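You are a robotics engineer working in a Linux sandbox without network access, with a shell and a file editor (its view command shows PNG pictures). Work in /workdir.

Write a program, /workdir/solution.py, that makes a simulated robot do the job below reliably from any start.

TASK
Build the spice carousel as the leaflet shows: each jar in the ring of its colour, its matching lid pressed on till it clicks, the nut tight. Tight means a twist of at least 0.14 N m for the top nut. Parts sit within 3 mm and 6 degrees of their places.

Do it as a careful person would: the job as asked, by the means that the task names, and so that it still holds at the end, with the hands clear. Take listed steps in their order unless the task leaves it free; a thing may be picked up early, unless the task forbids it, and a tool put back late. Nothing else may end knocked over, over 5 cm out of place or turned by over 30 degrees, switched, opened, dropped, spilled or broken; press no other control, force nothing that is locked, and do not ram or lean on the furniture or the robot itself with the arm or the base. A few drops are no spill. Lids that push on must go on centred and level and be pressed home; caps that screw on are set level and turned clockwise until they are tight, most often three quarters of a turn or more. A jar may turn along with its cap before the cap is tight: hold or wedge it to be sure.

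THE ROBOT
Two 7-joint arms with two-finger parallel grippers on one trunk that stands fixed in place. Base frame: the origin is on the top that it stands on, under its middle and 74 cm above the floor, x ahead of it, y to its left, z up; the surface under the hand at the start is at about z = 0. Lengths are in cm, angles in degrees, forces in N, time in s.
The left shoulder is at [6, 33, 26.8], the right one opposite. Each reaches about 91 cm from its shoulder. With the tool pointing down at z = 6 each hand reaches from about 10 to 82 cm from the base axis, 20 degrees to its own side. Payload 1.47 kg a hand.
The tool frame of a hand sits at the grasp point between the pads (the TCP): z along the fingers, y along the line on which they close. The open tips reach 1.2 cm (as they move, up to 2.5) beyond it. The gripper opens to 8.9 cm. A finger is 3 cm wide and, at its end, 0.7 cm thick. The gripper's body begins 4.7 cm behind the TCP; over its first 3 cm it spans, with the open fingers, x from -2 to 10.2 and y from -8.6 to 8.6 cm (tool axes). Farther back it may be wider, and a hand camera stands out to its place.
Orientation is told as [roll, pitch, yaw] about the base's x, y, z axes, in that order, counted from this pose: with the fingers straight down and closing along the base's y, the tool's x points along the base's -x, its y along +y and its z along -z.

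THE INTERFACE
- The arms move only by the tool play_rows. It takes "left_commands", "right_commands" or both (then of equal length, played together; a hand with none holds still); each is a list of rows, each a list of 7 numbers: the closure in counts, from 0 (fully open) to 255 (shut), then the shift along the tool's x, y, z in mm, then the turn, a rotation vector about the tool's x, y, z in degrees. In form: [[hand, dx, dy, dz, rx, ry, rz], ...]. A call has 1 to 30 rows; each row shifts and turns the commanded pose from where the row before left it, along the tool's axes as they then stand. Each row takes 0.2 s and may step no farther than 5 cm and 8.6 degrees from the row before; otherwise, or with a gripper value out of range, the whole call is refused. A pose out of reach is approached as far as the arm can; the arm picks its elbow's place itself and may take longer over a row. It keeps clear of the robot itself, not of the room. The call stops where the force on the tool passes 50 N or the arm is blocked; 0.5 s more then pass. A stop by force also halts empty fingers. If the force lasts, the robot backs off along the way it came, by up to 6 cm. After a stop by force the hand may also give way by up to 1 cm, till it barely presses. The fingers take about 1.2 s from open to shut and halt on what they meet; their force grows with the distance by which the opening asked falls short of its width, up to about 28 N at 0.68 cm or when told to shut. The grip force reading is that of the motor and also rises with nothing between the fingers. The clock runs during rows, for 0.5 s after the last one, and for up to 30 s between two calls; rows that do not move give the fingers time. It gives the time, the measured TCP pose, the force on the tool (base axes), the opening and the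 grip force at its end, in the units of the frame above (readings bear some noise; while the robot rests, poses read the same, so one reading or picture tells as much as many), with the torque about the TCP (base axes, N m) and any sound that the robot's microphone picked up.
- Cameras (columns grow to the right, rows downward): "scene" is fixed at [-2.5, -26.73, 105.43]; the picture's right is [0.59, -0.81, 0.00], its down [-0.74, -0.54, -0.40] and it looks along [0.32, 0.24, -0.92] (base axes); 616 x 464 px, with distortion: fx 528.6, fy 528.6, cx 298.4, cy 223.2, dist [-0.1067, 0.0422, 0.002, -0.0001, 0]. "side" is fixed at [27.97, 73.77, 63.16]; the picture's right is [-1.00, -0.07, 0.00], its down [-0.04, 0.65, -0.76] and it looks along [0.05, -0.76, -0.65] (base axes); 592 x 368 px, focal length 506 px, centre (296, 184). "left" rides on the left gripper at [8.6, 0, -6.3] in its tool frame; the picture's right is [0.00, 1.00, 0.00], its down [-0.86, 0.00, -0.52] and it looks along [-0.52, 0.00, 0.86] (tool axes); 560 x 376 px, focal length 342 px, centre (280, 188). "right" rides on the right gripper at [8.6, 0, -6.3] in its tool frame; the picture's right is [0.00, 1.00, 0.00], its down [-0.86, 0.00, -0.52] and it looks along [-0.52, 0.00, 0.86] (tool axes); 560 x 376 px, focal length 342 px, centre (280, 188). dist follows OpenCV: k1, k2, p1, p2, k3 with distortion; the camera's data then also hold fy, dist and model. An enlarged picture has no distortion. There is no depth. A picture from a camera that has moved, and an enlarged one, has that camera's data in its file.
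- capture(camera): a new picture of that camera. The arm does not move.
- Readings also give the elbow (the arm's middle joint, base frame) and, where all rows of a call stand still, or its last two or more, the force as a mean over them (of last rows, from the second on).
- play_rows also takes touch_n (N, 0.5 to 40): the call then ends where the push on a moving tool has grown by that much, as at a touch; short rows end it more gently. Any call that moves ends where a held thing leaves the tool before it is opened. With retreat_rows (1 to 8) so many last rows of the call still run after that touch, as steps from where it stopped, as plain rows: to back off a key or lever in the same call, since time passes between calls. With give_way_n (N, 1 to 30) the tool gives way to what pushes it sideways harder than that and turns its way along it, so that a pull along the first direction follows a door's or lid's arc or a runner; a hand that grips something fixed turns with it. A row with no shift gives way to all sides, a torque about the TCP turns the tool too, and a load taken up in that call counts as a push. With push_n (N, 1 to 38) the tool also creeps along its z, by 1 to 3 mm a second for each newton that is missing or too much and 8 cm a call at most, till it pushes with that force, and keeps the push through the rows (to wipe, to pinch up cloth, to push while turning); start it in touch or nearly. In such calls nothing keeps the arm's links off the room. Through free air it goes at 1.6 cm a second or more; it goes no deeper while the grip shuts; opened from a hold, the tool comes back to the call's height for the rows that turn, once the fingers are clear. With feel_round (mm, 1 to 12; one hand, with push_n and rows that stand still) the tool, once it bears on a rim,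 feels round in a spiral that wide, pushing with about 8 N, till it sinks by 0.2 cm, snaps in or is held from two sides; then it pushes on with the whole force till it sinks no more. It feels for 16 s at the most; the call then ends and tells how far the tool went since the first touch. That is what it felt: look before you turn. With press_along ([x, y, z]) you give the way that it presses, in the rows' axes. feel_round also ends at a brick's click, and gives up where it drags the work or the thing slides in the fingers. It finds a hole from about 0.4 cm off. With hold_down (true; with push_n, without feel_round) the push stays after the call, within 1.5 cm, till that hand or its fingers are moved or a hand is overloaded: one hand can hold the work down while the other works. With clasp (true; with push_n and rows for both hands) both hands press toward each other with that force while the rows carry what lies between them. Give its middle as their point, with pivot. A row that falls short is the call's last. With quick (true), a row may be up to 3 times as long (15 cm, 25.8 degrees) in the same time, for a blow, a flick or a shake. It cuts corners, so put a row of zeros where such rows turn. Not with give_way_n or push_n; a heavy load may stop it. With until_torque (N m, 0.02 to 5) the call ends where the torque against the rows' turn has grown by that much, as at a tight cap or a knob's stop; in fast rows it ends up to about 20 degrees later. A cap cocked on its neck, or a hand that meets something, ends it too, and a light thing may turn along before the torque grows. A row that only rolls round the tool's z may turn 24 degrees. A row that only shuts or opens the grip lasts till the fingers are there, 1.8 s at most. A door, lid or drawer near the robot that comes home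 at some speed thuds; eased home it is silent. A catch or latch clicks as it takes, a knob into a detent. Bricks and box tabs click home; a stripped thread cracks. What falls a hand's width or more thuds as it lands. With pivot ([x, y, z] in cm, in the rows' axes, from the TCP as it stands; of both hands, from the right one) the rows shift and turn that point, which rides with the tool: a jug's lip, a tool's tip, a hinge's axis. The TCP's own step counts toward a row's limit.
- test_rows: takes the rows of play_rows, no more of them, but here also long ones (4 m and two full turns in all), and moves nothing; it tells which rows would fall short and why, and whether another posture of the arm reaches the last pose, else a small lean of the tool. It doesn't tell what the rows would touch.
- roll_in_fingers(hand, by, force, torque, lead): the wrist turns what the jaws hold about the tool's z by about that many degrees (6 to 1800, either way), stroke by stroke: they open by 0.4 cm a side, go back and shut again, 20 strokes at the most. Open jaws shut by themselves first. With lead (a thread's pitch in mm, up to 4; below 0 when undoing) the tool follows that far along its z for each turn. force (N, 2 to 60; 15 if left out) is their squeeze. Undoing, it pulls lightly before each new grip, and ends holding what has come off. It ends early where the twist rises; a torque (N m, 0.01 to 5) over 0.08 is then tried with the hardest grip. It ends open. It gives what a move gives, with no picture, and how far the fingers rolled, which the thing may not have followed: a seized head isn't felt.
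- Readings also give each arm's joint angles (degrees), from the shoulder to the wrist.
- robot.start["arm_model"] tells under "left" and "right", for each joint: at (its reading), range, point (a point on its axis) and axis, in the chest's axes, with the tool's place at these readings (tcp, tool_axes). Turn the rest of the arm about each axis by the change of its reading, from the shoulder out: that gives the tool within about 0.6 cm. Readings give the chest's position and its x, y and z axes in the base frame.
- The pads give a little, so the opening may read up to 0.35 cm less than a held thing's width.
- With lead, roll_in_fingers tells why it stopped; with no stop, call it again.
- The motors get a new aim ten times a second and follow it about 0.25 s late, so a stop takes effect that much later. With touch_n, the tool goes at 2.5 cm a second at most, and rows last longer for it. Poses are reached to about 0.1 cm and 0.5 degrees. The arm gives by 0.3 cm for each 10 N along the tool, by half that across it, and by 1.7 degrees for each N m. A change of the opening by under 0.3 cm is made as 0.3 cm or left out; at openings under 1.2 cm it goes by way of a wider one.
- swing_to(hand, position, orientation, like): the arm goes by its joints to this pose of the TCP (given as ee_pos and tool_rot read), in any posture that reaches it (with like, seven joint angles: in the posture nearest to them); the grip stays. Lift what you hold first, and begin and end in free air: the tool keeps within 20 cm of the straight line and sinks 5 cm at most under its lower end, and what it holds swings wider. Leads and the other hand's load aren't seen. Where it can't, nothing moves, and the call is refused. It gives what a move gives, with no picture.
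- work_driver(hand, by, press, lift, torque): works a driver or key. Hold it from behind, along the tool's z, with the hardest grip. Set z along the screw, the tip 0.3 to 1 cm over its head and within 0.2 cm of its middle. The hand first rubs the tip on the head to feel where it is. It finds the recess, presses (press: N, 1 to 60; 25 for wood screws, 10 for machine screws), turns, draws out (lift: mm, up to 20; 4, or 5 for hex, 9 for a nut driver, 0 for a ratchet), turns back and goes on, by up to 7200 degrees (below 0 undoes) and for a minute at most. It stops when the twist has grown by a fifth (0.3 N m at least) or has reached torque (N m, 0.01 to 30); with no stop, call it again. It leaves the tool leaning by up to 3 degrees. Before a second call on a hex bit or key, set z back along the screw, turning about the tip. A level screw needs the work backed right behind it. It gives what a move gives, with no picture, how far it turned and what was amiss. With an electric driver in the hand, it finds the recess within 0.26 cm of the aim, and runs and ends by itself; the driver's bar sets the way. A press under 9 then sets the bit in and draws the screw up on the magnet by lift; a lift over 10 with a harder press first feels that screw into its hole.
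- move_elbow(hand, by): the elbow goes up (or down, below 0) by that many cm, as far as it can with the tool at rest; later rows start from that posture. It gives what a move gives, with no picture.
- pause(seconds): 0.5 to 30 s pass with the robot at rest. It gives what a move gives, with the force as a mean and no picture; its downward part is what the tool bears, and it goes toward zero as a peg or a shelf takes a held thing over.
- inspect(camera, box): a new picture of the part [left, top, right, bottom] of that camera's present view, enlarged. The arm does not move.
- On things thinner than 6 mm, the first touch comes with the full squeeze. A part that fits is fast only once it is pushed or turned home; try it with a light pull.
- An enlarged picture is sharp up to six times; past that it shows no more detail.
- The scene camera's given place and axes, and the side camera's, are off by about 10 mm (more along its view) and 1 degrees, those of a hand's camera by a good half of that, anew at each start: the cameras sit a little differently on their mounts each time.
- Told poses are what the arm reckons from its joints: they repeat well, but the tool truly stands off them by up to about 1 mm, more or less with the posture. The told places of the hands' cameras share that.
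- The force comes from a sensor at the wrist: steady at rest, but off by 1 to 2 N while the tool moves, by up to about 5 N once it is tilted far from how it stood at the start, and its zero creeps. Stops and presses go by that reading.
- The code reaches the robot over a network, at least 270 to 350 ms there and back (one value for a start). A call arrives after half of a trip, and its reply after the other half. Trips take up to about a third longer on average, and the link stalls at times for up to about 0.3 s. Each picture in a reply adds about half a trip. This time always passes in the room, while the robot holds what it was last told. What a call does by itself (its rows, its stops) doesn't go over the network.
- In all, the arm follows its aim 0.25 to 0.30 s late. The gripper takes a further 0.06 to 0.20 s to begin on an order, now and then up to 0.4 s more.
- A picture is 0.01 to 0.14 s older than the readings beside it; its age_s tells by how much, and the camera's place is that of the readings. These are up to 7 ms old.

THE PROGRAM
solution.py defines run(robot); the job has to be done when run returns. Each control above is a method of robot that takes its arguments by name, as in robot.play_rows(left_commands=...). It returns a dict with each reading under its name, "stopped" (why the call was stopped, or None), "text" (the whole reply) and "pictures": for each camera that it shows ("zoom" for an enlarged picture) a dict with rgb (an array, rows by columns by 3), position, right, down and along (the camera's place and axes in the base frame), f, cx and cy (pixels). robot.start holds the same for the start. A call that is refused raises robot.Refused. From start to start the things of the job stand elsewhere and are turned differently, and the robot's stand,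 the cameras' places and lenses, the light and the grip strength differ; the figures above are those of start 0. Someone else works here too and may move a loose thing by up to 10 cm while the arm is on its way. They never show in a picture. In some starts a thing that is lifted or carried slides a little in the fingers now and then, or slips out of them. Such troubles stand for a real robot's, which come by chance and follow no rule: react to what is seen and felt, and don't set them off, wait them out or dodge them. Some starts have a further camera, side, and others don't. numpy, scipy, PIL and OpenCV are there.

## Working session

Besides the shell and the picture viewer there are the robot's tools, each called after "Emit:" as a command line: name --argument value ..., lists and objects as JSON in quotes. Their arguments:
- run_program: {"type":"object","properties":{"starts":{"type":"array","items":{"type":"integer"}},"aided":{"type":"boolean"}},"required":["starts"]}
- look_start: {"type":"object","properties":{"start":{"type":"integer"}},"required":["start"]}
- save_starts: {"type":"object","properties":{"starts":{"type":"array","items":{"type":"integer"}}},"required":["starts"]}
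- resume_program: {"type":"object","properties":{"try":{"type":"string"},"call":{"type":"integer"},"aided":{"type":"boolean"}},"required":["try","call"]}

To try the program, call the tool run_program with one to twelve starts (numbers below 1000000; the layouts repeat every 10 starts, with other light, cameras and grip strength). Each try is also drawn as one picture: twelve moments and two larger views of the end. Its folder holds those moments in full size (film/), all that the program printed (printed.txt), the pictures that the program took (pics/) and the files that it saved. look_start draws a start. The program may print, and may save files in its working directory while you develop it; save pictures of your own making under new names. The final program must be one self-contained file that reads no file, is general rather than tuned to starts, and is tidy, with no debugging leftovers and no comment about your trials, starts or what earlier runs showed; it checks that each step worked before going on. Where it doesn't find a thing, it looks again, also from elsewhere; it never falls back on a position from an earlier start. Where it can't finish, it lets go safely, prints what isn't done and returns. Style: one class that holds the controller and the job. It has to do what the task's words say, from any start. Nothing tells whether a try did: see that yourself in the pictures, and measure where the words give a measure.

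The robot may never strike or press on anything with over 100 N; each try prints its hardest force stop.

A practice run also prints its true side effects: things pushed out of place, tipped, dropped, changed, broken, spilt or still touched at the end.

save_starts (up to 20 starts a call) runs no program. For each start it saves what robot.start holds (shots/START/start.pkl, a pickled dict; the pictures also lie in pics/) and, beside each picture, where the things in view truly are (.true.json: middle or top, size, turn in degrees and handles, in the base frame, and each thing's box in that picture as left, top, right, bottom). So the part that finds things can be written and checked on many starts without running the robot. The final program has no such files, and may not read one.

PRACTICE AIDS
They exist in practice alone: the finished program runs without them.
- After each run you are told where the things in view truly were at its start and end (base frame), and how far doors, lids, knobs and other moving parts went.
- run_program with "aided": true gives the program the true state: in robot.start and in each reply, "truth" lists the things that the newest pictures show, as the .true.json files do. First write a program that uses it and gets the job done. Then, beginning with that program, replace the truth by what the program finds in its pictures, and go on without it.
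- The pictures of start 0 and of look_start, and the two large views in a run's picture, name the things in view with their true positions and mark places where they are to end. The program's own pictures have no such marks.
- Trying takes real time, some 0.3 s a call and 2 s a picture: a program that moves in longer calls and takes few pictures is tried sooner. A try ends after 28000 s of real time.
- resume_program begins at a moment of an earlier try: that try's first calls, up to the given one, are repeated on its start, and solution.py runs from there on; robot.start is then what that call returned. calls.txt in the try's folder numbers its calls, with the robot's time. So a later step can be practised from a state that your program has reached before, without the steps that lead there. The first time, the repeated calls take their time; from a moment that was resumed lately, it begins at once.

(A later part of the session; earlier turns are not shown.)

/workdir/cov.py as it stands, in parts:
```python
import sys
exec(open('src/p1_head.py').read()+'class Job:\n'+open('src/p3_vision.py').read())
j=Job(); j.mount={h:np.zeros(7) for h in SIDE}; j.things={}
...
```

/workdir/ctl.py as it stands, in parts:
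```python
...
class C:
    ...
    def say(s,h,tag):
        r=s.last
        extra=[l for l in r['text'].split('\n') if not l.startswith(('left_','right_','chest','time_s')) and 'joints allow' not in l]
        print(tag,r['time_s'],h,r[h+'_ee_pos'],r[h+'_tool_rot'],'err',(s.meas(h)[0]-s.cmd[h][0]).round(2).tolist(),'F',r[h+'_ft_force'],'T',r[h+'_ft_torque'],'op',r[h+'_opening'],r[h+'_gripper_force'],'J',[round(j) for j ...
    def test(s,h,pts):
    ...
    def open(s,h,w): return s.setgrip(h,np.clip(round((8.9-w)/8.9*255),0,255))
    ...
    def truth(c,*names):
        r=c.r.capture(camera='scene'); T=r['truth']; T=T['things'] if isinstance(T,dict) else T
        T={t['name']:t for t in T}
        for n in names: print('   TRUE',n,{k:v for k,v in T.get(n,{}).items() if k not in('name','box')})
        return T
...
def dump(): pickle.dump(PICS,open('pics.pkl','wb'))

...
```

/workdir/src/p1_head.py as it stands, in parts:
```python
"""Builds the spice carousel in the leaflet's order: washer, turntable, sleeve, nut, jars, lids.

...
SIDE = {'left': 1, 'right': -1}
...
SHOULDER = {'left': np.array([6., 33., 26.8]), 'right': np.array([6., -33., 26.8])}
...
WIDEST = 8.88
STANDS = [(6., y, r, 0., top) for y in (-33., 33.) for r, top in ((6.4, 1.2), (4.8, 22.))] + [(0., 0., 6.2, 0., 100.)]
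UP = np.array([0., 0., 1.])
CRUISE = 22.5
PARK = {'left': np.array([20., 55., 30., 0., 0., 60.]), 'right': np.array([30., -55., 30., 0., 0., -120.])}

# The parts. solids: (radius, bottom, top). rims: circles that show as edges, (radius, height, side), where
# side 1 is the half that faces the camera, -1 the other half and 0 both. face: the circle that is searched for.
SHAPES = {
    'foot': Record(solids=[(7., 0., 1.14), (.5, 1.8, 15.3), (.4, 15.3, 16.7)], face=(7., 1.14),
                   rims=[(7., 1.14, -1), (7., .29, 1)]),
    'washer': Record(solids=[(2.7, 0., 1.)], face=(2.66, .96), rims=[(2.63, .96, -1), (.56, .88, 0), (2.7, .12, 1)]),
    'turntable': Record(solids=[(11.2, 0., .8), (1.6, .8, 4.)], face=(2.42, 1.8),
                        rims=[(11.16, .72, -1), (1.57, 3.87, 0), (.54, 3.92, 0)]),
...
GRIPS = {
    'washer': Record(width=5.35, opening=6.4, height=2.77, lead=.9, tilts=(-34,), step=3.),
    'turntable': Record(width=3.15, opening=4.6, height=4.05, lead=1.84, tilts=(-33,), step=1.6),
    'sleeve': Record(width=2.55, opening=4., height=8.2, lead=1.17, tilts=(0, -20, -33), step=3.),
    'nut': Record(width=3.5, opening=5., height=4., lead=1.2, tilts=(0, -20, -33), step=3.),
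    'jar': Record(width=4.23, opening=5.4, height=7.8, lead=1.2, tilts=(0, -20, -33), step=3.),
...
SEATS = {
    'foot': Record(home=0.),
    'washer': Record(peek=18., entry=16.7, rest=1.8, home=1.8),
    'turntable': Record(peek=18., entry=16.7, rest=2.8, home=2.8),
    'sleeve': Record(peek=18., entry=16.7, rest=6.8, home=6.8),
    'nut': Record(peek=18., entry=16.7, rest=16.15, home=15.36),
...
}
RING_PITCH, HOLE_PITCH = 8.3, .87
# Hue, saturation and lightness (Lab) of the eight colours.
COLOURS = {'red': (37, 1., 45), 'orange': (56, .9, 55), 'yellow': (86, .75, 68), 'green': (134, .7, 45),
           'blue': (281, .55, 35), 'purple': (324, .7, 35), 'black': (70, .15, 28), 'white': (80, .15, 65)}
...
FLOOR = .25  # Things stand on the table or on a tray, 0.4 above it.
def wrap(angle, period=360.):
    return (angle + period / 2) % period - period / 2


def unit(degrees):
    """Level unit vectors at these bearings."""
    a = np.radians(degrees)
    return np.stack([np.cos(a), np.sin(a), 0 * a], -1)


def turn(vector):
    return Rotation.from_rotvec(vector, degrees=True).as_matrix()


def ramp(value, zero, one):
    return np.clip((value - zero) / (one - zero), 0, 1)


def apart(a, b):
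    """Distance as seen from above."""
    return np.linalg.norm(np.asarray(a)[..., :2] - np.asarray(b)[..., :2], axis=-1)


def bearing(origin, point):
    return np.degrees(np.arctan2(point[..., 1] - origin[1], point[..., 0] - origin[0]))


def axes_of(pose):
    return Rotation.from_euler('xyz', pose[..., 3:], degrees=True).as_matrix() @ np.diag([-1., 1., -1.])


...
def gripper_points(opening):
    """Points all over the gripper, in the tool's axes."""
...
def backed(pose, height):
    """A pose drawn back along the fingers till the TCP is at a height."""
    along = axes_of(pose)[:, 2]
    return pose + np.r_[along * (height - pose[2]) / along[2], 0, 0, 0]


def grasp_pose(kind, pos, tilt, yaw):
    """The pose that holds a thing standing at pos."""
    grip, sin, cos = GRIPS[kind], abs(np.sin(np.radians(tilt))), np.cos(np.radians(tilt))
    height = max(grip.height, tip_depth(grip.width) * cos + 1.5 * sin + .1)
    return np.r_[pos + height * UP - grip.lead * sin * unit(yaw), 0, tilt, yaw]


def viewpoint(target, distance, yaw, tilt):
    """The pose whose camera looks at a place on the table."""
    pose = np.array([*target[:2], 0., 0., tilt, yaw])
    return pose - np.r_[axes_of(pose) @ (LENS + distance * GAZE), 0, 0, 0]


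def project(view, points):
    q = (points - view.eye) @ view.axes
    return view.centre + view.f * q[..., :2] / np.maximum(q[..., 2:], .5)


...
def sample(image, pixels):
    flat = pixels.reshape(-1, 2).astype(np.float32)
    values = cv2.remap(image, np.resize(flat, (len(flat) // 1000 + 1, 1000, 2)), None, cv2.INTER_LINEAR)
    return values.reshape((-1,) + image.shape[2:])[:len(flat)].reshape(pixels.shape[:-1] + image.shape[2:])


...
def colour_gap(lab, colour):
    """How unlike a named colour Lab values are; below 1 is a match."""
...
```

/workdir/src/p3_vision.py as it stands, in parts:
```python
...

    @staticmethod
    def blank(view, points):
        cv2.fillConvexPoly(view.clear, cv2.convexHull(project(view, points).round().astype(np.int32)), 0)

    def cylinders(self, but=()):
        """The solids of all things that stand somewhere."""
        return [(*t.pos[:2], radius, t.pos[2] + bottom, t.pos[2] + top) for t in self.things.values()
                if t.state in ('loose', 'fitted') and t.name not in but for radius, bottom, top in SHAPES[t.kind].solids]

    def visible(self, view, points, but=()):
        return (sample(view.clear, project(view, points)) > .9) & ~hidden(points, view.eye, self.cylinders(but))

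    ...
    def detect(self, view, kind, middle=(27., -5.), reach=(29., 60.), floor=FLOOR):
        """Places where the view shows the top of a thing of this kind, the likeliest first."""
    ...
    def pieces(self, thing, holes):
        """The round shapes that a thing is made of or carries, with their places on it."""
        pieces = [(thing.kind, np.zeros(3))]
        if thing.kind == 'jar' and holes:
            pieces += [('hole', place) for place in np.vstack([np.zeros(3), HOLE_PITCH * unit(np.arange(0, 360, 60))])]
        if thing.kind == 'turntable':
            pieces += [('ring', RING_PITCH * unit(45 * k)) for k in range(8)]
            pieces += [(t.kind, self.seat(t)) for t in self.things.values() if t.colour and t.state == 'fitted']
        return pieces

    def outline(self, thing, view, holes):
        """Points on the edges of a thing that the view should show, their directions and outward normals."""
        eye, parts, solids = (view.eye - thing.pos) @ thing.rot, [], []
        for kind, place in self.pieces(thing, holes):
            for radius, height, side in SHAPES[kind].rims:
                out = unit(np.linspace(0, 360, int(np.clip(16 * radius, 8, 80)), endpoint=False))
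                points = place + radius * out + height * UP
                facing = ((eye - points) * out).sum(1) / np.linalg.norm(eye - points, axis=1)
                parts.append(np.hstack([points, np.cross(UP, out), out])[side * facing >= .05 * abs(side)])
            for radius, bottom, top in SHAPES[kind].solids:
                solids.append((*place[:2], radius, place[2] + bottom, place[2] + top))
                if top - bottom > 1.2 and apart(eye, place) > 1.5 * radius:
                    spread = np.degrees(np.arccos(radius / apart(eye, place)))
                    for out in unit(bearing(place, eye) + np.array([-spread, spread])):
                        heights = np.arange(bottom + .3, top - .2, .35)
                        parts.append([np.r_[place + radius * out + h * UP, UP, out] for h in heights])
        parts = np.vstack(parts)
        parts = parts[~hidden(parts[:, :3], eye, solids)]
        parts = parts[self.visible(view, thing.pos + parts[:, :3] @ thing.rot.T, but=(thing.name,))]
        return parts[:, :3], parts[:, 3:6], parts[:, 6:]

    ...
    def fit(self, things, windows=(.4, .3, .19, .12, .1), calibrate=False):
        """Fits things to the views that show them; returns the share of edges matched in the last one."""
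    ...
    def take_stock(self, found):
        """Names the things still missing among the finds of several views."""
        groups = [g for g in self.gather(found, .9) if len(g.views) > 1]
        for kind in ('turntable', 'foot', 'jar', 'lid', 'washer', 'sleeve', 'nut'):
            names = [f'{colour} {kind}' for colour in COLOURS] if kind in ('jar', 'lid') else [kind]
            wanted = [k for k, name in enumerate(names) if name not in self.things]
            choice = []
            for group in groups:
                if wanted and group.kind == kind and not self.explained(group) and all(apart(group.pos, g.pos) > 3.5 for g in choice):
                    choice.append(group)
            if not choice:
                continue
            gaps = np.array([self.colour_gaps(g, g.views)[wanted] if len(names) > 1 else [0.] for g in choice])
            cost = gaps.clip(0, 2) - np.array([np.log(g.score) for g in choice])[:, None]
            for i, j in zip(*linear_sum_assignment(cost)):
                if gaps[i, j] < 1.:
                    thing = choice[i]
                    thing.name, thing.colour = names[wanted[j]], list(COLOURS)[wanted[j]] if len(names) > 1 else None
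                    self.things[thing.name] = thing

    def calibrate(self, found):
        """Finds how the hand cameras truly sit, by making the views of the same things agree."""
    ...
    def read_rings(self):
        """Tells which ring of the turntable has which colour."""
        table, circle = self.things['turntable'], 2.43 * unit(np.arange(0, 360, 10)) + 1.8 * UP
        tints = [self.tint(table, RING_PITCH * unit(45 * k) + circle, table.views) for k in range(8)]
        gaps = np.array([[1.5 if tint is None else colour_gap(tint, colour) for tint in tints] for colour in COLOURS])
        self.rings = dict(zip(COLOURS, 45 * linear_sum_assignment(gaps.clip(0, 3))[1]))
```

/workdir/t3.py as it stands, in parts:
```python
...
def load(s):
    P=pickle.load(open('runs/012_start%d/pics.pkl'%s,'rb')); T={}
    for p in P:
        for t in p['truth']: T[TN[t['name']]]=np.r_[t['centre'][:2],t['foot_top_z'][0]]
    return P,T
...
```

```bash
cd /workdir && python3 - <<'E'
p='src/p1_head.py'; s=open(p).read()
s=s.replace("""
# The parts. solids""","""# Looks over the table: place looked at, distance, yaw and tilt.
SURVEY = {
    'left': [((32, 28), 46, 15, 20), ((27, 7), 46, 70, 20), ((14, 8), 46, 120, 10), ((16, 18), 44, 170, 10),
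             ((31, 24), 46, 215, 20), ((37, 14), 34, 160, 0), ((38, 28), 46, 110, 20)],
    'right': [((36, -15), 44, -5, 20), ((28, -32), 46, -90, 20), ((18, -14), 46, -130, 10), ((21, -36), 42, -180, 10),
              ((32, -30), 44, -260, 15), ((38, -38), 33, -170, 0), ((37, -12), 34, -90, 5)],
}

# The parts. solids""")
s=s.replace("RING_PITCH, HOLE_PITCH = 8.3, .87\n","RING_PITCH, HOLE_PITCH = 8.3, .87\nKINDS = ('turntable', 'foot', 'jar', 'nut', 'sleeve', 'washer', 'lid')  # the most telling first\n")
open(p,'w').write(s)
p='src/p3_vision.py'; s=open(p).read()
s=s.replace("for kind in ('turntable', 'foot', 'jar', 'lid', 'washer', 'sleeve', 'nut'):","for kind in KINDS:")
s=s.replace('''            pieces += [(t.kind, self.seat(t)) for t in self.things.values() if t.colour and t.state == 'fitted']
        return pieces
''','''        return pieces + [(rider.kind, self.seat(rider)) for rider in self.riders(thing)]
''')
s=s.replace("parts = parts[self.visible(view, thing.pos + parts[:, :3] @ thing.rot.T, but=(thing.name,))]","parts = parts[self.visible(view, thing.pos + parts[:, :3] @ thing.rot.T, [thing.name] + [r.name for r in self.riders(thing)])]")
s=s.replace('''    @staticmethod
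    def slack(thing):
        if thing.state == 'held':
            return np.array([.3, .05, .3, .7, 3., 2., .02])
        if thing.state == 'fitted':
            return np.array([.2, .2, .06, .8, .8, 10., .02])
''','''    def slack(self, thing):
        if thing.state == 'held':
            return np.array([.3, .05, .3, .7, 3., 2., .02])
        if thing.state == 'fitted':
            rocking = .8 if any(t.kind == 'jar' and t.state == 'fitted' for t in self.things.values()) else .05
            return np.array([.3, .3, .06, rocking, rocking, 10., .02])
''')
open(p,'w').write(s)
E
cat > src/p2_motion.py <<'E'


class Carousel:
    """The controller and the job. One hand works at a time; a step that goes wrong raises RuntimeError."""

    def __init__(self, robot):
        self.robot, self.state = robot, robot.start
        self.hand, self.held = 'right', None
        self.closure = dict.fromkeys(SIDE, 0)
        self.mount = {hand: np.zeros(7) for hand in SIDE}
        self.things, self.last_seen, self.rings = {}, {}, {}
        self.overviews, self.snags = [], []

    # ------------------------------------------------------------------ moving

    def reading(self, name):
        return np.array(self.state[f'{self.hand}_{name}'], float)

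    def pose(self):
        """The working hand's pose, with the yaw counted on through the wrist's whole range."""
        pose = np.r_[self.reading('ee_pos'), self.reading('tool_rot')]
        rough = bearing(SHOULDER[self.hand], pose) + SIDE[self.hand] * (self.reading('joint angles')[6] + 160)
        pose[5] = rough + wrap(pose[5] - rough)
        return pose

    def call(self, control, **arguments):
        """Runs a control, and keeps track of the held thing."""
        try:
            self.state = getattr(self.robot, control)(**arguments)
        except self.robot.Refused as refusal:
            raise RuntimeError(f'{control} was refused: {refusal}') from refusal
        thing = self.held
        if thing:
            pose = self.pose()
            thing.frame = axes_of(pose)
            thing.pos, thing.rot = pose[:3] + thing.frame @ thing.offset, thing.frame @ thing.attitude
            if 'left the tool' in self.state['text'] or self.reading('opening') < GRIPS[thing.kind].width - 1.:
                self.held = None
                self.lose(thing)
                raise RuntimeError(f'the {thing.name} slipped out of the fingers')
        return self.state

    def play(self, steps, **options):
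        rows = [[self.closure[self.hand], *map(float, step)] for step in steps]
        return self.call('play_rows', **{self.hand + '_commands': rows}, **options)

    def set_fingers(self, opening):
        self.closure[self.hand] = round(255 * (1 - opening / WIDEST))
        self.play(np.zeros((1, 6)))

    def steps(self, poses, step):
        """Rows through poses. They bend round the robot's stands, and a hanging jar round the rod."""
        keep_out = [(SHOULDER[self.hand], 24.), (np.zeros(3), 20.)]
        if self.held and self.held.kind == 'jar':
            keep_out.append((self.base().pos, 7.))
        path, t = [self.pose()], np.linspace(0, 1, 101)
        for goal in poses:
            line, along = path[-1] + np.outer(t, goal - path[-1]), unit(bearing(path[-1], goal))
            across = np.cross(UP, along)
            for centre, radius in keep_out:
                radius, aside = min(radius, *apart(line[[0, -1]], centre)), (line[:, :3] - centre) @ across
                needed = np.sqrt((radius ** 2 - ((line[:, :3] - centre) @ along) ** 2).clip(0))
                line[:, :3] += np.outer((needed - abs(aside)).clip(0), np.copysign(1, aside[50]) * across)
            swing = bearing(SHOULDER[self.hand], line)
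            line[:, 5] += swing - swing[0] - t * (swing[-1] - swing[0])
            change = np.diff(line, axis=0, prepend=line[:1])
            rows = np.cumsum(np.maximum(np.linalg.norm(change[:, :3], axis=1), np.linalg.norm(change[:, 3:], axis=1) / 1.8) / step + 1e-9)
            marks = np.linspace(0, rows[-1], int(rows[-1]) + 2)[1:]
            path += list(np.transpose([np.interp(marks, rows, column) for column in line.T]))
        path = np.array(path)
        axes = axes_of(path)
        return np.c_[10 * np.einsum('ni,nij->nj', np.diff(path[:, :3], axis=0), axes[:-1]),
                     Rotation.from_matrix(axes[:-1].transpose(0, 2, 1) @ axes[1:]).as_rotvec(degrees=True)]

    def move(self, *poses, step=None, **options):
        """Moves through poses. With touch_n, it returns False where a touch ended the move."""
        steps = self.steps(poses, step or (GRIPS[self.held.kind].step if self.held else 4.5))
        for first in range(0, len(steps), 30):
            stopped = self.play(steps[first:first + 30], **options)['stopped']
            if stopped and options:
                return False
            if stopped or 'out of reach' in self.state['text'] and np.linalg.norm(self.pose()[:3] - poses[-1][:3]) > .5:
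                raise RuntimeError(stopped or 'a pose was out of reach')
        return True

    def shift(self, by, **options):
        return self.move(self.pose() + np.r_[by, 0, 0, 0], **options)

    def route(self, goal):
        """The way to a pose over all that stands on the table."""
        start, level = self.pose(), self.cruise(self.held.kind if self.held else None)
        return [np.r_[pose[:2], level, pose[3:]] for pose in (start, goal) if pose[2] < level - .5] + [goal]

    @staticmethod
    def cruise(kind):
        return CRUISE if kind in (None, 'jar') else max(CRUISE, GRIPS[kind].height + 19.5)

    def travel(self, goal):
        self.move(*self.route(goal))

    def can_reach(self, *poses):
        rows = [[self.closure[self.hand], *map(float, step)] for step in self.steps(self.route(poses[0]) + list(poses[1:]), 15.)]
        try:
            return 'fall short' not in self.robot.test_rows(**{self.hand + '_commands': rows})['text']
        except self.robot.Refused:
            return False

    def withdraw(self):
        """Draws the hand back along its fingers, up to the cruising height."""
        if self.pose()[2] < CRUISE - .5:
            self.move(backed(self.pose(), CRUISE))

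    def park(self):
        self.travel(PARK[self.hand])
        if abs(self.reading('joint angles')[2]) > 100:
            self.call('swing_to', hand=self.hand, position=PARK[self.hand][:3].tolist(), orientation=PARK[self.hand][3:].tolist(),
                      like=[20, -60, -25, 140, -25, 90, -100])

    def use(self, hand):
        if hand != self.hand:
            self.park()
            self.hand = hand

    # ------------------------------------------------------------------ choosing how to hold

    def room(self, poses, points, but):
        """For each pose, the least gap between points in the tool's axes and what stands on the table."""
        world = poses[:, None, :3] + points @ axes_of(poses).transpose(0, 2, 1)
        # The leaflet leans back from just behind the farthest thing.
        gap = self.leaflet + .55 * world[..., 2] - world[..., 0]
        for x, y, radius, bottom, top in self.cylinders(but) + STANDS:
            if apart(poses[0], (x, y)) < radius + 25:
                beside, beyond = apart(world, (x, y)) - radius, np.maximum(bottom - world[..., 2], world[..., 2] - top)
                gap = np.minimum(gap, np.maximum(beside, beyond))
        return gap.min(1)

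    def roughness(self, patches):
        """How far from plain the survey showed patches of the table to be, as at a tray's rim."""
        spreads = []
        for view in self.overviews:
            pixels = project(view, patches)
            spread = np.linalg.norm(sample(view.lab, pixels).std(-2), axis=-1)
            spreads.append(np.where(sample(view.clear, pixels).min(-1) > .9, spread, 20))
        return np.sort(spreads, axis=0)[1]

    def stances(self, hand, kind, pos, tilts, but):
        """The ways for a hand to hold a thing standing at pos: (cost, hand, pose)."""
        grip, shoulder, found = GRIPS[kind], SHOULDER[hand], []
        gripper, around = gripper_points(grip.opening), np.arange(20, 296, 5)
        swept = np.vstack([gripper - back * UP for back in (0, 2, 5, 9)])
        for tilt in tilts:
            poses = np.array([grasp_pose(kind, pos, tilt, bearing(shoulder, pos) + SIDE[hand] * a) for a in around])
            axes = axes_of(poses)
            room = self.room(poses, swept, but)
            wrist = apart(poses[:, :3] - 25 * axes[:, :, 2], shoulder)
            cost = 4 * ramp(room, 1.2, .1) ** 2 + ramp(wrist, 24, 17) + 2 * ramp(wrist, 55, 72) + abs(tilt) / 30
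            cost += .5 * ramp(abs(around - 157), 100, 140) + abs(poses[:, 5] - self.pose()[5]) / 500 * (hand == self.hand)
            cost += ramp(apart(pos, shoulder), 17, 12) * abs(around - 180) / 30
            if pos[2] < 1 and grip.height < 3:
                spots = [(x, side * (grip.opening / 2 + y), 2.) for side in (-1, 1) for x in (-1.5, 0, 1.5) for y in (0, .4, .8)]
                spots = (poses[:, None, :3] + spots @ axes.transpose(0, 2, 1)) * [1, 1, 0] + pos[2] * UP
                cost += ramp(self.roughness(spots.reshape(-1, 2, 9, 3)).max(1), 2, 8)
            for snag in self.snags:
                cost += 3 * (apart(snag, pos) < 2) * (abs(snag[4] - tilt) < 5) * ramp(abs(wrap(poses[:, 5] - snag[5], 180)), 50, 20)
            found += [(c, hand, pose) for c, pose, fits in zip(cost, poses, (room > .1) & (wrist > 16.5) & (wrist < 72)) if fits]
        return found

    def choose(self, stances, kind):
        """The best of the stances that the arm can reach; its hand becomes the working one."""
        for _ in range(12):
            if not stances:
                break
            _, hand, pose = min(stances, key=lambda stance: stance[0])
            self.use(hand)
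            hover = pose + np.r_[0, 0, self.cruise(kind) - pose[2], 0, 0, 0] if self.held else backed(pose, CRUISE)
            if self.can_reach(hover, pose):
                return pose[4:]
            stances = [s for s in stances if s[1] != hand or abs(s[2][4:] - pose[4:]).max() > 12]
        raise RuntimeError(f'there is no room or reach for the {kind}')

    def carry_pose(self, pos, tilt, yaw):
        """The pose that stands the held thing upright at pos."""
        axes = axes_of(np.r_[pos, 0, tilt, yaw])
        axis = axes @ self.held.attitude[:, 2]
        lean = np.cross(axis, UP)
        axes = turn(lean * np.degrees(np.arccos(axis[2].clip(-1, 1))) / (np.linalg.norm(lean) + 1e-9)) @ axes
        angles = Rotation.from_matrix(axes @ np.diag([-1., 1., -1.])).as_euler('xyz', degrees=True)
        return np.r_[pos - axes @ self.held.offset, angles[:2], yaw + wrap(angles[2] - yaw)]

E
cat > src/p4_job.py <<'E'

    # ------------------------------------------------------------------ keeping track of things

    def survey(self):
        """Looks over the table with both hands, calibrates their cameras and takes stock."""
        for hand, looks in SURVEY.items():
            self.use(hand)
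            for look in looks:
                try:
                    self.travel(viewpoint(*look))
                except RuntimeError as trouble:
                    print('Looking from short of a viewpoint:', trouble)
                self.overviews.append(self.look())
        self.calibrate([found for view in self.overviews for kind in KINDS for found in self.detect(view, kind)])
        self.leaflet = max([45.] + [t.pos[0] + SHAPES[t.kind].solids[0][0] + .5 for t in self.things.values()])
        note('survey', self)  #D

    def lose(self, thing):
        self.last_seen[thing.name] = self.things.pop(thing.name).pos

    def view_of(self, place, around):
        """A view of a place from the nearer hand, turned about so far, or None where it can't get there."""
        self.use(min(SIDE, key=lambda hand: abs(apart(place, SHOULDER[hand]) - 30) - 8 * (hand == self.hand)))
        for other in sorted(range(60, 280, 40), key=lambda a: abs(a - around)):
            pose = viewpoint(place, 37, bearing(SHOULDER[self.hand], place) + SIDE[self.hand] * other, 10)
            if apart(pose, SHOULDER[self.hand]) > 20 and self.can_reach(pose):
                self.travel(pose)
                return self.look()
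        return None

    def find(self, name):
        """The thing of this name. If it isn't known, looks round where it was and then all over the table."""
        if name in self.things:
            return self.things[name]
        near, found = self.last_seen.get(name, np.array([30., 0., 0.])), []
        places = sorted((np.array([x, y, 0.]) for x in (15, 30, 44) for y in range(-45, 46, 18)), key=lambda p: apart(p, near))
        self.set_fingers(WIDEST)
        for place, around in product([near] + places, (140, 220)):
            view = self.view_of(place, around)
            found += self.detect(view, name.split()[-1]) if view else []
            self.take_stock(found)
            if name in self.things:
                self.fit([self.things[name]])
                note('found', self, self.things[name])  #D
                return self.things[name]
        raise LookupError(f'the {name} is nowhere to be seen')

    def sight(self, thing):
        """Checks from close by that a loose thing is where it is thought to be, and refines its place."""
        view, known = self.look(), thing.pos
        finds = self.detect(view, thing.kind, known, (3., 3.), known[2])
        log('  sight', thing.name, [(round(f.score, 2), (f.pos - known).round(2).tolist()) for f in finds])  #D
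        if not any(apart(found.pos, known) < 1. for found in finds):
            self.lose(thing)
            raise RuntimeError(f'the {thing.name} is not where it was')
        thing.pos = min((found.pos for found in finds), key=lambda pos: apart(pos, known))
        thing.views = thing.views[-1:] + [view]
        match = self.fit([thing])
        note('sight', self, thing, match, known)  #D
        if apart(thing.pos, known) > .5:
            raise RuntimeError(f'the {thing.name} has been moved')

    def base(self):
        """The part that the carousel's places are counted from."""
        table = self.things.get('turntable')
        return table if table and table.state == 'fitted' else self.things['foot']

    def riders(self, thing):
        if thing.state != 'fitted' or thing is not self.base():
            return []
        return [t for t in self.things.values() if t.state == 'fitted' and t is not thing]

    def seat(self, thing):
        """A part's home in the base's axes."""
        aside = RING_PITCH * unit(self.rings[thing.colour]) if thing.colour else 0.
        return aside + (SEATS[thing.kind].home - SEATS[self.base().kind].home) * UP

    def spin(self, table, view):
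        """How the turntable is turned, by where the view shows the rings' colours."""
        yaws, circle, score = np.arange(0, 360, 1.5), unit(np.arange(0, 360, 15)), 0
        for colour, angle in self.rings.items():
            pixels = project(view, table.pos + RING_PITCH * unit(yaws + angle)[:, None] + np.multiply.outer([2.43, 3.], circle)[:, None] + 1.8 * UP)
            on, off = ramp(colour_gap(sample(view.lab, pixels), colour), 1.2, .6)
            score += ((on - off) * sample(view.clear, pixels).min(0)).sum(1)
        return yaws[np.argmax(score)]

    def sight_carousel(self, view, fresh):
        """Fits the carousel to a view, and to the one before unless it may have stirred since."""
        base = self.base()
        known, home = base.pos, SEATS[base.kind].home
        base.views = ([] if fresh and base.kind != 'foot' else base.views[-3:]) + [view]
        if fresh:
            base.pos = np.r_[known[:2], home]
            base.rot = turn(self.spin(base, view) * UP) if base.kind == 'turntable' else np.eye(3)
        match = self.fit([base])
        note('carousel', self, base, match, known)  #D
        for rider in self.riders(base):
            rider.pos, rider.rot = base.pos + base.rot @ self.seat(rider), base.rot

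    def sight_held(self):
        """Measures how the held thing sits in the fingers; returns the view, with that thing blanked out."""
        thing, view = self.held, self.look()
        before = thing.offset, thing.attitude  #D
        thing.views = [view]
        match = self.fit([thing])
        thing.offset, thing.attitude = (thing.pos - view.pose[:3]) @ thing.frame, thing.frame.T @ thing.rot
        note('held', self, thing, match, before)  #D
        for radius, bottom, top in SHAPES[thing.kind].solids:
            rims = np.vstack([(radius + .15) * unit(np.arange(0, 360, 10)) + height * UP for height in (bottom - .1, top + .1)])
            self.blank(view, thing.pos + rims @ thing.rot.T)
        return view

    # ------------------------------------------------------------------ picking up and putting down

    def pick(self, thing):
        """Takes a loose thing and lifts it; returns the tilt of the tool."""
        kind, grip = thing.kind, GRIPS[thing.kind]
        stances = [(cost + 4 * (not self.suits(kind, hand, pose[4])), hand, pose) for side in SIDE
                   for cost, hand, pose in self.stances(side, kind, thing.pos, grip.tilts, (thing.name,))]
        tilt, yaw = self.choose(stances, kind)
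        log('PICK', thing.name, self.hand, tilt, round(yaw), thing.pos.round(2))  #D
        self.set_fingers(grip.opening)
        self.travel(backed(grasp_pose(kind, thing.pos, tilt, yaw), CRUISE))
        thing.views = []
        self.sight(thing)
        self.move(backed(grasp_pose(kind, thing.pos, tilt, yaw), 12.5))
        self.sight(thing)
        pose = grasp_pose(kind, thing.pos, tilt, yaw)
        if not self.move(backed(pose, 11.5), pose, step=.5, touch_n=4):
            if self.pose()[2] > pose[2] + .45:
                self.snags.append(pose)
                raise RuntimeError(f'the fingers met something beside the {thing.name}')
            self.shift(.3 * UP)
        self.set_fingers(0.)
        if abs(self.reading('opening') - grip.width) > .4:
            self.set_fingers(grip.opening)
            raise RuntimeError(f'the fingers missed the {thing.name}')
        pose, self.last_seen[thing.name] = self.pose(), thing.pos
        thing.offset, thing.attitude = (thing.pos - pose[:3]) @ axes_of(pose) * [1, 0, 1], axes_of(pose).T @ thing.rot
        self.held, thing.state = thing, 'held'
        self.sight_held()  #D
        self.shift(1.5 * UP, step=.8)
        if apart(thing.pos, SHOULDER[self.hand]) < 18:
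            self.withdraw()
        return tilt

    def suits(self, kind, hand, tilt):
        """Whether a part held like this can go straight to its place."""
        farthest = apart(self.base().pos, SHOULDER[hand]) + RING_PITCH * (kind in ('jar', 'lid'))
        return farthest < 69 and (kind == 'sleeve' or tilt == GRIPS[kind].tilts[0])

    def release(self, state):
        thing, self.held = self.held, None
        thing.state, thing.frame, thing.views = state, np.eye(3), []
        self.set_fingers(GRIPS[thing.kind].opening)
        return thing

    def free_spot(self, thing):
        """A plain place with room round it that both hands can reach."""
        radius = SHAPES[thing.kind].solids[0][0]
        spots = np.array([(x, y, FLOOR) for x in np.arange(16, 45, 1.5) for y in np.arange(-40, 41, 1.5)])
        disc = np.vstack([share * (radius + .7) * unit(np.arange(0, 360, 20)) for share in (.4, .7, 1.)])
        taken = self.cylinders((thing.name,)) + [(*self.base().pos[:2], 12.)] + [(*s[:2], 18.) for s in SHOULDER.values()]
        room = np.min([apart(spots, c) - c[2] for c in taken], axis=0) - radius
        stretch = np.max([apart(spots, shoulder) for shoulder in SHOULDER.values()], axis=0)
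        cost = 6 * ramp(room, 5, 1) ** 2 + 20 * (room < 1) + self.roughness(spots[:, None] + disc) + stretch / 30
        log('  spot', spots[np.argmin(cost)], cost.min().round(1), room[np.argmin(cost)].round(1))  #D
        return spots[np.argmin(cost)]

    def set_down(self, spot):
        """Stands the held thing on the table."""
        thing = self.held
        tilt = min(GRIPS[thing.kind].tilts, key=lambda t: abs(t - self.pose()[4]))
        tilt, yaw = self.choose(self.stances(self.hand, thing.kind, spot, (tilt,), ()), thing.kind)
        self.travel(self.carry_pose(spot + 10 * UP, tilt, yaw))
        self.sight_held()
        if not self.move(self.carry_pose(spot + .8 * UP, tilt, yaw), step=.5, touch_n=4) and thing.pos[2] > 1.2:
            raise RuntimeError(f'the {thing.name} met something on its way down')
        self.shift(-1.5 * UP, step=.15, touch_n=3)
        self.release('loose')
        thing.rot = turn(bearing(np.zeros(3), thing.rot[:, 0]) * UP)
        self.withdraw()

    # ------------------------------------------------------------------ the steps

    def target(self, thing, height):
        """Where a part's underside has to be at a height on its way home."""
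        if thing.kind == 'lid':
            below = self.things[thing.colour + ' jar']
            return np.r_[(below.pos + 7.5 * below.rot[:, 2])[:2], height]
        base = self.base()
        entry = self.seat(thing) + (SEATS[thing.kind].entry - SEATS[thing.kind].home) * UP
        return np.r_[(base.pos + base.rot @ entry)[:2], height]

    def aim(self, thing, fresh):
        """Looks at the held part and at its place."""
        view = self.sight_held()
        if thing.kind != 'turntable':
            self.sight_carousel(view, fresh)
        if thing.kind == 'lid' and not fresh:
            jar = self.things[thing.colour + ' jar']
            jar.views, known = self.base().views, jar.pos
            jar.rot = jar.rot @ turn(self.holes(jar) * UP)
            match = self.fit([jar])
            note('jar', self, jar, match, known)  #D

    def holes(self, jar):
        """How a jar's pattern of holes is turned."""
        bearings = np.arange(0, 360, 10)
        points = jar.pos + (HOLE_PITCH * unit(bearings) + 8.05 * UP) @ jar.rot.T
        shade = sum(sample(view.clear, pixels) * (light.mean() - light) for view in jar.views
                    for pixels in [project(view, points)] for light in [sample(view.lab, pixels)[:, 0]])
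        return np.angle(shade @ np.exp(6j * np.radians(bearings)), deg=True) / 6

    def bring(self, thing, tilt):
        """Carries the held part to just over its place."""
        kind, seat = thing.kind, SEATS[thing.kind]
        but = [t.name for t in self.things.values() if (t.colour == thing.colour if thing.colour else t.state == 'fitted')]
        planned = None
        for _ in range(3):
            place = self.target(thing, seat.rest)
            if planned is not None and apart(place, planned) < .5:
                break
            planned, (tilt, yaw) = place, self.choose(self.stances(self.hand, kind, place, (tilt,), but), kind)
            log('BRING', thing.name, tilt, round(yaw), place.round(2))  #D
            self.travel(self.carry_pose(self.target(thing, self.cruise(kind) - GRIPS[kind].height), tilt, yaw))
            self.aim(thing, fresh=True)
        self.guarded(self.carry_pose(self.target(thing, seat.peek), tilt, yaw))
        self.aim(thing, fresh=False)
        pose = self.carry_pose(self.target(thing, seat.entry + .5), tilt, yaw)
        self.guarded(pose)
        self.move(pose)

    def guarded(self, pose):
        if not self.move(pose, step=.5, touch_n=5):
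            raise RuntimeError(f'the {self.held.name} met something on its way down')

    def lower(self, thing):
        """Lowers the held part till it rests. It feels for the way in, and eases the part where it binds."""
        seat, hanging = SEATS[thing.kind], self.reading('ft_force')
        for _ in range(8):
            entering = thing.pos[2] > seat.entry - .4
            depth = min(thing.pos[2] - seat.rest + .5, 2.5 if entering else 20.)
            touched = not self.shift(-depth * UP, step=.15 if entering else .5, touch_n=5)
            log('  lower', touched, thing.pos.round(2), (self.reading('ft_force') - hanging).round(1))  #D
            if thing.pos[2] < seat.rest + .3 and touched:
                return
            if thing.pos[2] < seat.rest - .4:
                break
            if touched and thing.pos[2] > seat.entry - .4:
                self.play(np.zeros((3, 6)), push_n=8, feel_round=5, press_along=(-UP @ thing.frame).tolist())
                log('  feel', thing.pos.round(2), self.state['text'][-300:])  #D
                if thing.pos[2] > seat.entry - .3:
                    break
            elif touched:
                self.shift((self.reading('ft_force') - hanging) * [.015, .015, 0] + .1 * UP)
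        raise RuntimeError(f'the {thing.name} would not go into its place')

    def tighten(self, nut):
        """Screws the nut down, from where it rests on the thread."""
        self.held, nut.state, turned = None, 'fitted', 0.
        for _ in range(5):
            reply = self.call('roll_in_fingers', hand=self.hand, by=720, force=20, torque=.2, lead=1.25)
            turned += abs(reply['fingers rolled'])
            if 'torque asked for' in reply['text']:
                break
        log('  nut', turned, self.pose().round(2))  #D

    def press(self, lid):
        """Presses the lid on till it clicks."""
        clicked = 'heard' in self.play(np.zeros((12, 6)), push_n=28)['text']
        log('  press', clicked, lid.pos.round(2), self.reading('ft_force'))  #D
        self.release('fitted')

    def install(self, name):
        """Fetches a part and fits it."""
        thing = self.find(name)
        tilt = self.pick(thing)
        if not self.suits(thing.kind, self.hand, tilt):
            self.set_down(self.free_spot(thing))
            return
        self.bring(thing, tilt)
        self.lower(thing)
        if thing.kind == 'nut':
            self.tighten(thing)
        elif thing.kind == 'lid':
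            self.press(thing)
        else:
            self.release('fitted')
        self.things['foot'].state = 'fitted'
        self.move(backed(self.pose(), max(CRUISE, self.pose()[2] + 4)))
        self.sight_carousel(self.look(), fresh=True)

    def recover(self):
        """Brings the hand clear and empty after a step went wrong."""
        if self.held:
            self.set_down(self.last_seen[self.held.name])
        self.withdraw()

    def run(self):
        todo = ['washer', 'turntable', 'sleeve', 'nut'] + [f'{colour} {kind}' for kind in ('jar', 'lid') for colour in COLOURS]
        try:
            self.survey()
            self.find('foot')
            self.find('turntable')
            self.read_rings()
            for name in list(todo):
                for _ in range(6):
                    try:
                        self.install(name)
                    except RuntimeError as trouble:
                        print(f'Trying again, as {trouble}.')
                        log('TROUBLE', trouble)  #D
                        self.recover()
                    if name in self.things and self.things[name].state == 'fitted':
                        todo.remove(name)
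                        break
                else:
                    raise LookupError(f'the {name} could not be fitted')
            self.park()
        except (LookupError, RuntimeError) as trouble:
            print(f'Giving up, as {trouble}. Not done: {", ".join(todo)}.')


def run(robot):
    Carousel(robot).run()
E
cat > src/dev.py <<'E'


# ---- development only
import pickle, copy, time, traceback
np.set_printoptions(suppress=True, linewidth=200, precision=2)
TN={'carousel foot':'foot','thrust washer':'washer','spice turntable':'turntable','bamboo sleeve':'sleeve','top nut':'nut'}
for a,b in zip('cayenne mace turmeric thyme poppy sumac nigella sesame'.split(),COLOURS): TN[a+' jar']=b+' jar'; TN[b+' jar lid']=b+' lid'
DEV=Record(t=0,n=0,truth={},snaps=[],job=None,out=[])
def log(*a):
    with open('log.txt','a') as f: print('%4d %6.1f'%(DEV.n,DEV.t),*a,file=f)
def bare(t):
    return Record(**{k:copy.copy(v) for k,v in vars(t).items() if k not in('views','finds')},views=[])
def err(t):
    T=DEV.truth.get(t.name)
    if T is None: return ''
    h=SHAPES[t.kind].solids[-1][2] if t.kind!='nut' else 3.5
    return 'err %s tilt %s'%((t.pos+t.rot[:,2]*h/2-T['centre']).round(2).tolist(),T['tilt'])
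def lean(R): return np.degrees(R[:2,2]).round(1).tolist()
def note(tag,job,t=None,match=0,before=None):
    if tag=='survey':
        log('survey',len(job.things),job.mount['left'].round(3),job.mount['right'].round(3),'leaflet %.1f'%job.leaflet)
        for t in job.things.values(): log('   ',t.name,t.pos.round(2),len(t.views),err(t))
    elif tag=='held':
        log('  held',t.name,'m %.2f'%match,'off',t.offset.round(2),'d',(t.offset-before[0]).round(2),'lean',lean(t.rot),'sw %.2f'%t.swell,'op',job.reading('opening'),err(t))
    else:
        log(' ',tag,t.name,'m %.2f'%match,t.pos.round(2),'d',(t.pos-before).round(2) if before is not None else '','lean',lean(t.rot),'yaw %.1f'%bearing([0,0],t.rot[:,0]),'sw %.2f'%t.swell,err(t))
class Spy:
    def __init__(s,robot): s.r=robot; s.start=robot.start; s.Refused=robot.Refused
    def __getattr__(s,name):
        def f(**kw):
            r=getattr(s.r,name)(**kw); DEV.n+=1; j=DEV.job; h=j.hand
            if name=='test_rows':
                if 'fall short' in r['text']: log('    test:',r['text'][:200].replace('\n',' '))
                return r
            DEV.t=r['time_s']
            if name=='capture':
                T=r.get('truth') or []; DEV.truth={TN.get(t['name'],t['name']):t for t in (T['things'] if isinstance(T,dict) else T)}
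                DEV.snaps.append(dict(n=DEV.n,hand=kw['camera'],state={k:v for k,v in r.items() if k not in('pictures','text','truth')},truth=DEV.truth,
                    pic={k:v for k,v in r['pictures'][kw['camera']].items() if k!='rgb'},things={k:bare(t) for k,t in j.things.items()},mount=dict(j.mount),rings=j.rings))
                if len(DEV.snaps)%10==0: pickle.dump(DEV.snaps,open('snaps.pkl','wb'))
            else:
                extra=[l[:230] for l in r['text'].split('\n') if not l.startswith(('left_','right_','chest','time_s','stops so far')) and 'joints allow' not in l]
                with open('moves.txt','a') as o: print('%4d %6.1f'%(DEV.n,DEV.t),name,h,len(kw.get(h+'_commands',[])),{k:v for k,v in kw.items() if 'commands' not in k},r[h+'_ee_pos'],r[h+'_tool_rot'],'F',r[h+'_ft_force'],'T',r[h+'_ft_torque'],'op',r[h+'_opening'],r[h+'_gripper_force'],'J',[round(x) for x in r[h+'_joint angles']],extra,file=o)
                extra=[l for l in extra if 'as much as was asked' not in l]
                if extra: log('    >>',extra)
            return r
        return f
def run(robot):
    DEV.job=Carousel(Spy(robot)); t0=time.time()
    try: DEV.job.run()
    except Exception: print(traceback.format_exc()[-900:])
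    pickle.dump(DEV.snaps,open('snaps.pkl','wb')); log('END real %.0f'%(time.time()-t0))
E
cat > build.py <<'E'
import sys,re
src=''.join(open('/workdir/src/%s.py'%p).read() for p in('p1_head','p2_motion','p3_vision','p4_job'))
if __name__=='__main__':
    if 'final' in sys.argv: src=''.join(l for l in src.splitlines(True) if not l.rstrip().endswith('#D'))
    else: src+=open('/workdir/src/dev.py').read()+''.join(open(f).read() for f in sys.argv[1:])
    compile(src,'solution.py','exec'); open('/workdir/solution.py','w').write(src); print(len(src.splitlines()),'lines')
E
python3 build.py; python3 -m pyflakes solution.py 2>/dev/null | head; sed -n '$p' runs/012_start2/calls.txt; grep -c . runs/013_start0/calls.txt
```

```text
1046 lines
23 40.0 s capture
182
```

```bash
cd /workdir && cat > t6.py <<'E'
# offline smoke test of the planner on a recorded survey
import pickle,time,build
exec(build.src); exec(open('src/dev.py').read().split('class Spy')[0])
def log(*a): print(*a)
for s in (2,13,14):
    P=pickle.load(open('runs/012_start%d/pics.pkl'%s,'rb')); st=pickle.load(open('shots/%d/start.pkl'%s,'rb'))
    j=Carousel(Record(start=st))
    for p in P:
        j.hand=p['hand']; j.pose=lambda:p['pose']; j.state={p['hand']+'_opening':p['opening']}; j.call=lambda c,camera:{'pictures':{camera:p}}
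        j.overviews.append(j.look())
    del j.pose; j.state=st
    j.calibrate([f for v in j.overviews for k in KINDS for f in j.detect(v,k)]); j.read_rings()
    j.leaflet=max([45.] + [t.pos[0] + SHAPES[t.kind].solids[0][0] + .5 for t in j.things.values()])
    print(s,len(j.things),j.leaflet)
    for t in j.things.values():
        if t.kind=='foot': continue
        t0=time.time(); S=[(c+4*(not j.suits(t.kind,h,p[4])),h,p) for side in SIDE for c,h,p in j.stances(side,t.kind,t.pos,GRIPS[t.kind].tilts,(t.name,))]
        c,h,p=min(S,key=lambda x:x[0]) if S else (0,None,np.zeros(6))
        print('  ',t.name,t.pos.round(1),len(S),'%.1f'%c,h,p[4:].round(),'room',j.room(p[None],gripper_points(GRIPS[t.kind].opening),(t.name,)).round(2),'%.1fs'%(time.time()-t0))
    j.free_spot(j.things['red jar'])
    print(j.steps([PARK['right']],4.5)[:2].round(1))
E
python3 t6.py
```

```text
2 21 46.98814479512566
   turntable [ 32.8 -42.3   0.5] 61 1.1 right [-33. -79.] room [6.73] 0.1s
   black jar [21.5 10.7  0.4] 301 0.0 right [ 0. 10.] room [3.17] 1.3s
   blue jar [28.9  7.1  0.4] 313 0.0 right [0. 0.] room [1.35] 1.2s
   red jar [36.5  7.1  0.4] 292 0.0 right [  0. -52.] room [1.24] 1.1s
   orange jar [29.  14.7  0.4] 314 0.0 right [0. 4.] room [1.33] 1.2s
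   yellow jar [42.9  0.3  0. ] 214 0.0 right [  0. -18.] room [4.36] 0.9s
   white jar [37.3 13.6  0.5] 302 0.1 left [ 0. 38.] room [1.19] 1.2s
   green jar [12.9  9.3 -0. ] 210 0.0 right [0. 1.] room [1.54] 0.9s
   purple jar [44.2 14.7  0.5] 184 0.1 left [ 0. 34.] room [2.67] 1.0s
   nut [ 16.1 -48.    0.5] 114 0.9 right [   0. -116.] room [1.22] 0.3s
   sleeve [ 16.9 -40.5   0.5] 83 0.9 right [ -20. -215.] room [2.88] 0.3s
   washer [ 18.3 -32.4   0.6] 30 1.7 right [ -34. -162.] room [1.17] 0.1s
   yellow lid [35.5 22.9  0.5] 125 0.9 left [  0. 226.] room [1.25] 1.2s
   red lid [29.  22.4  0.4] 112 0.8 left [ 0. 40.] room [0.92] 1.3s
   orange lid [44.2 29.9  0.4] 27 1.7 left [ 0. 15.] room [0.84] 0.9s
   blue lid [44.2 22.3  0.4] 13 4.2 left [ 0. 29.] room [0.2] 1.1s
   green lid [21.4 30.   0.4] 155 1.5 right [   0. -184.] room [4.3] 0.9s
   white lid [29.  30.   0.4] 247 0.4 left [  0. 113.] room [1.21] 1.1s
   black lid [36.7 30.   0.3] 215 0.3 left [  0. 109.] room [1.1] 1.0s
   purple lid [ 3.9 18.6  0.2] 138 0.2 right [  0. -43.] room [3.41] 0.6s
  spot [16.   -8.5   0.25] 3.5 6.3
[[  2.8 -31.7   1.3   0.    0.    7.9]
 [ -1.7 -33.3   1.4   0.    0.    7.9]]
13 18 52.778630347353854
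   turntable [ 40.1 -32.8   0.4] 66 1.1 right [-33. -60.] room [5.89] 0.1s
   blue jar [33.8 17.1  0.4] 319 0.3 right [0. 1.] room [1.36] 1.3s
   green jar [25.9 19.6  0.4] 293 0.1 right [0. 9.] room [3.77] 1.3s
   red jar [41.4 17.1  0.4] 296 0.3 left [  0. 231.] room [1.95] 1.2s
   orange jar [33.8 24.7  0.4] 269 0.2 left [  0. 238.] room [2.36] 1.3s
   black jar [16.  17.8  0. ] 266 0.0 right [ 0. 19.] room [3.94] 0.8s
   purple jar [49.  24.7  0.4] 128 0.4 left [  0. 219.] room [0.99] 0.9s
   white jar [42.8 25.2  0.4] 182 0.3 left [  0. 213.] room [1.31] 1.0s
   yellow jar [50.1 17.8  0.4] 181 0.2 left [  0. 236.] room [1.71] 1.0s
   nut [ 23.8 -39.6   0.3] 159 0.7 right [  0. -80.] room [2.48] 0.2s
   washer [ 23.4 -30.8   0.4] 53 1.8 right [-34. -93.] room [0.97] 0.1s
   purple lid [18.7 32.3 -0.1] 103 1.6 right [   0. -171.] room [2.34] 1.0s
   yellow lid [41.4 32.3  0.4] 78 1.0 left [  0. 239.] room [0.99] 1.2s
   red lid [33.8 32.3  0.4] 130 0.6 left [  0. 239.] room [1.56] 1.4s
   white lid [33.8 39.9  0.4] 164 0.4 left [  0. 274.] room [1.03] 1.0s
   green lid [26.2 39.9  0.4] 154 1.5 left [  0. 159.] room [3.33] 0.9s
   black lid [24.1 14.6  0.1] 33 2.2 right [  0. -76.] room [0.38] 1.3s
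  spot [19.    0.5   0.25] 3.0 6.2
[[  2.5 -15.6  -0.1   0.    0.    8. ]
 [  0.3 -15.7  -0.1   0.    0.    8. ]]
14 20 51.68287810130904
   turntable [ 40.  -37.6   0.5] 54 1.1 right [-33. -68.] room [3.83] 0.1s
   blue jar [35.3 11.1  0.4] 306 0.0 right [ 0. -4.] room [2.15] 1.1s
   orange jar [31.6  0.6 -0.1] 305 0.0 right [ 0. -7.] room [3.22] 1.0s
   red jar [41.3  7.2  0.4] 302 0.0 right [  0. -11.] room [1.29] 1.0s
   white jar [41.3 14.8  0.4] 299 0.1 left [ 0. 33.] room [1.83] 1.0s
   black jar [10.8 12.7  0.1] 227 0.0 right [ 0. 19.] room [1.41] 0.5s
   yellow jar [48.9  7.2  0.4] 194 0.1 left [ 0. 29.] room [1.71] 1.0s
   purple jar [48.9 14.8  0.4] 176 0.1 left [ 0. 37.] room [1.93] 1.0s
   nut [ 24.2 -45.6   0.5] 157 0.3 right [  0. -95.] room [2.85] 0.2s
   sleeve [ 15.9 -34.4   0.2] 71 1.1 right [ -33. -188.] room [3.49] 0.3s
   washer [ 23.2 -34.1   0.6] 39 2.0 right [ -34. -104.] room [1.34] 0.1s
   purple lid [28.5 15.4  0.5] 169 0.4 right [  0. -85.] room [1.06] 1.1s
   yellow lid [41.3 22.4  0.5] 124 1.1 left [  0. 228.] room [1.05] 0.9s
   red lid [33.7 22.4  0.5] 250 0.3 left [ 0. 64.] room [1.22] 1.1s
   green lid [26.1 30.   0.5] 237 1.6 left [ 0. 51.] room [1.74] 0.7s
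   blue lid [48.9 22.4  0.5] 13 4.0 left [ 0. 31.] room [0.17] 0.9s
   black lid [41.3 30.   0.5] 158 0.4 left [ 0. 70.] room [1.11] 0.9s
   white lid [33.7 30.   0.5] 255 0.3 left [ 0. 69.] room [1.14] 0.8s
   orange lid [48.9 29.9  0.5] 27 1.8 left [ 0. 16.] room [0.87] 0.8s
  spot [22.   -2.5   0.25] 3.4 5.8
[[  5.9 -33.   -1.3   0.    0.    7.7]
 [  1.5 -34.5  -1.4   0.    0.    7.7]]
```

```bash
cd /workdir && python3 - <<'E'
p='src/p2_motion.py'; s=open(p).read()
s=s.replace("""            cost += .5 * ramp(abs(around - 157), 100, 140) + abs(poses[:, 5] - self.pose()[5]) / 500 * (hand == self.hand)
""","""            cost += .5 * ramp(abs(around - 157), 100, 140) + 2 * ramp(-SIDE[hand] * pos[1], 0, 25)
            cost += abs(poses[:, 5] - self.pose()[5]) / 500 if hand == self.hand else .6
""")
open(p,'w').write(s)
E
python3 build.py
```

```text
1047 lines
```

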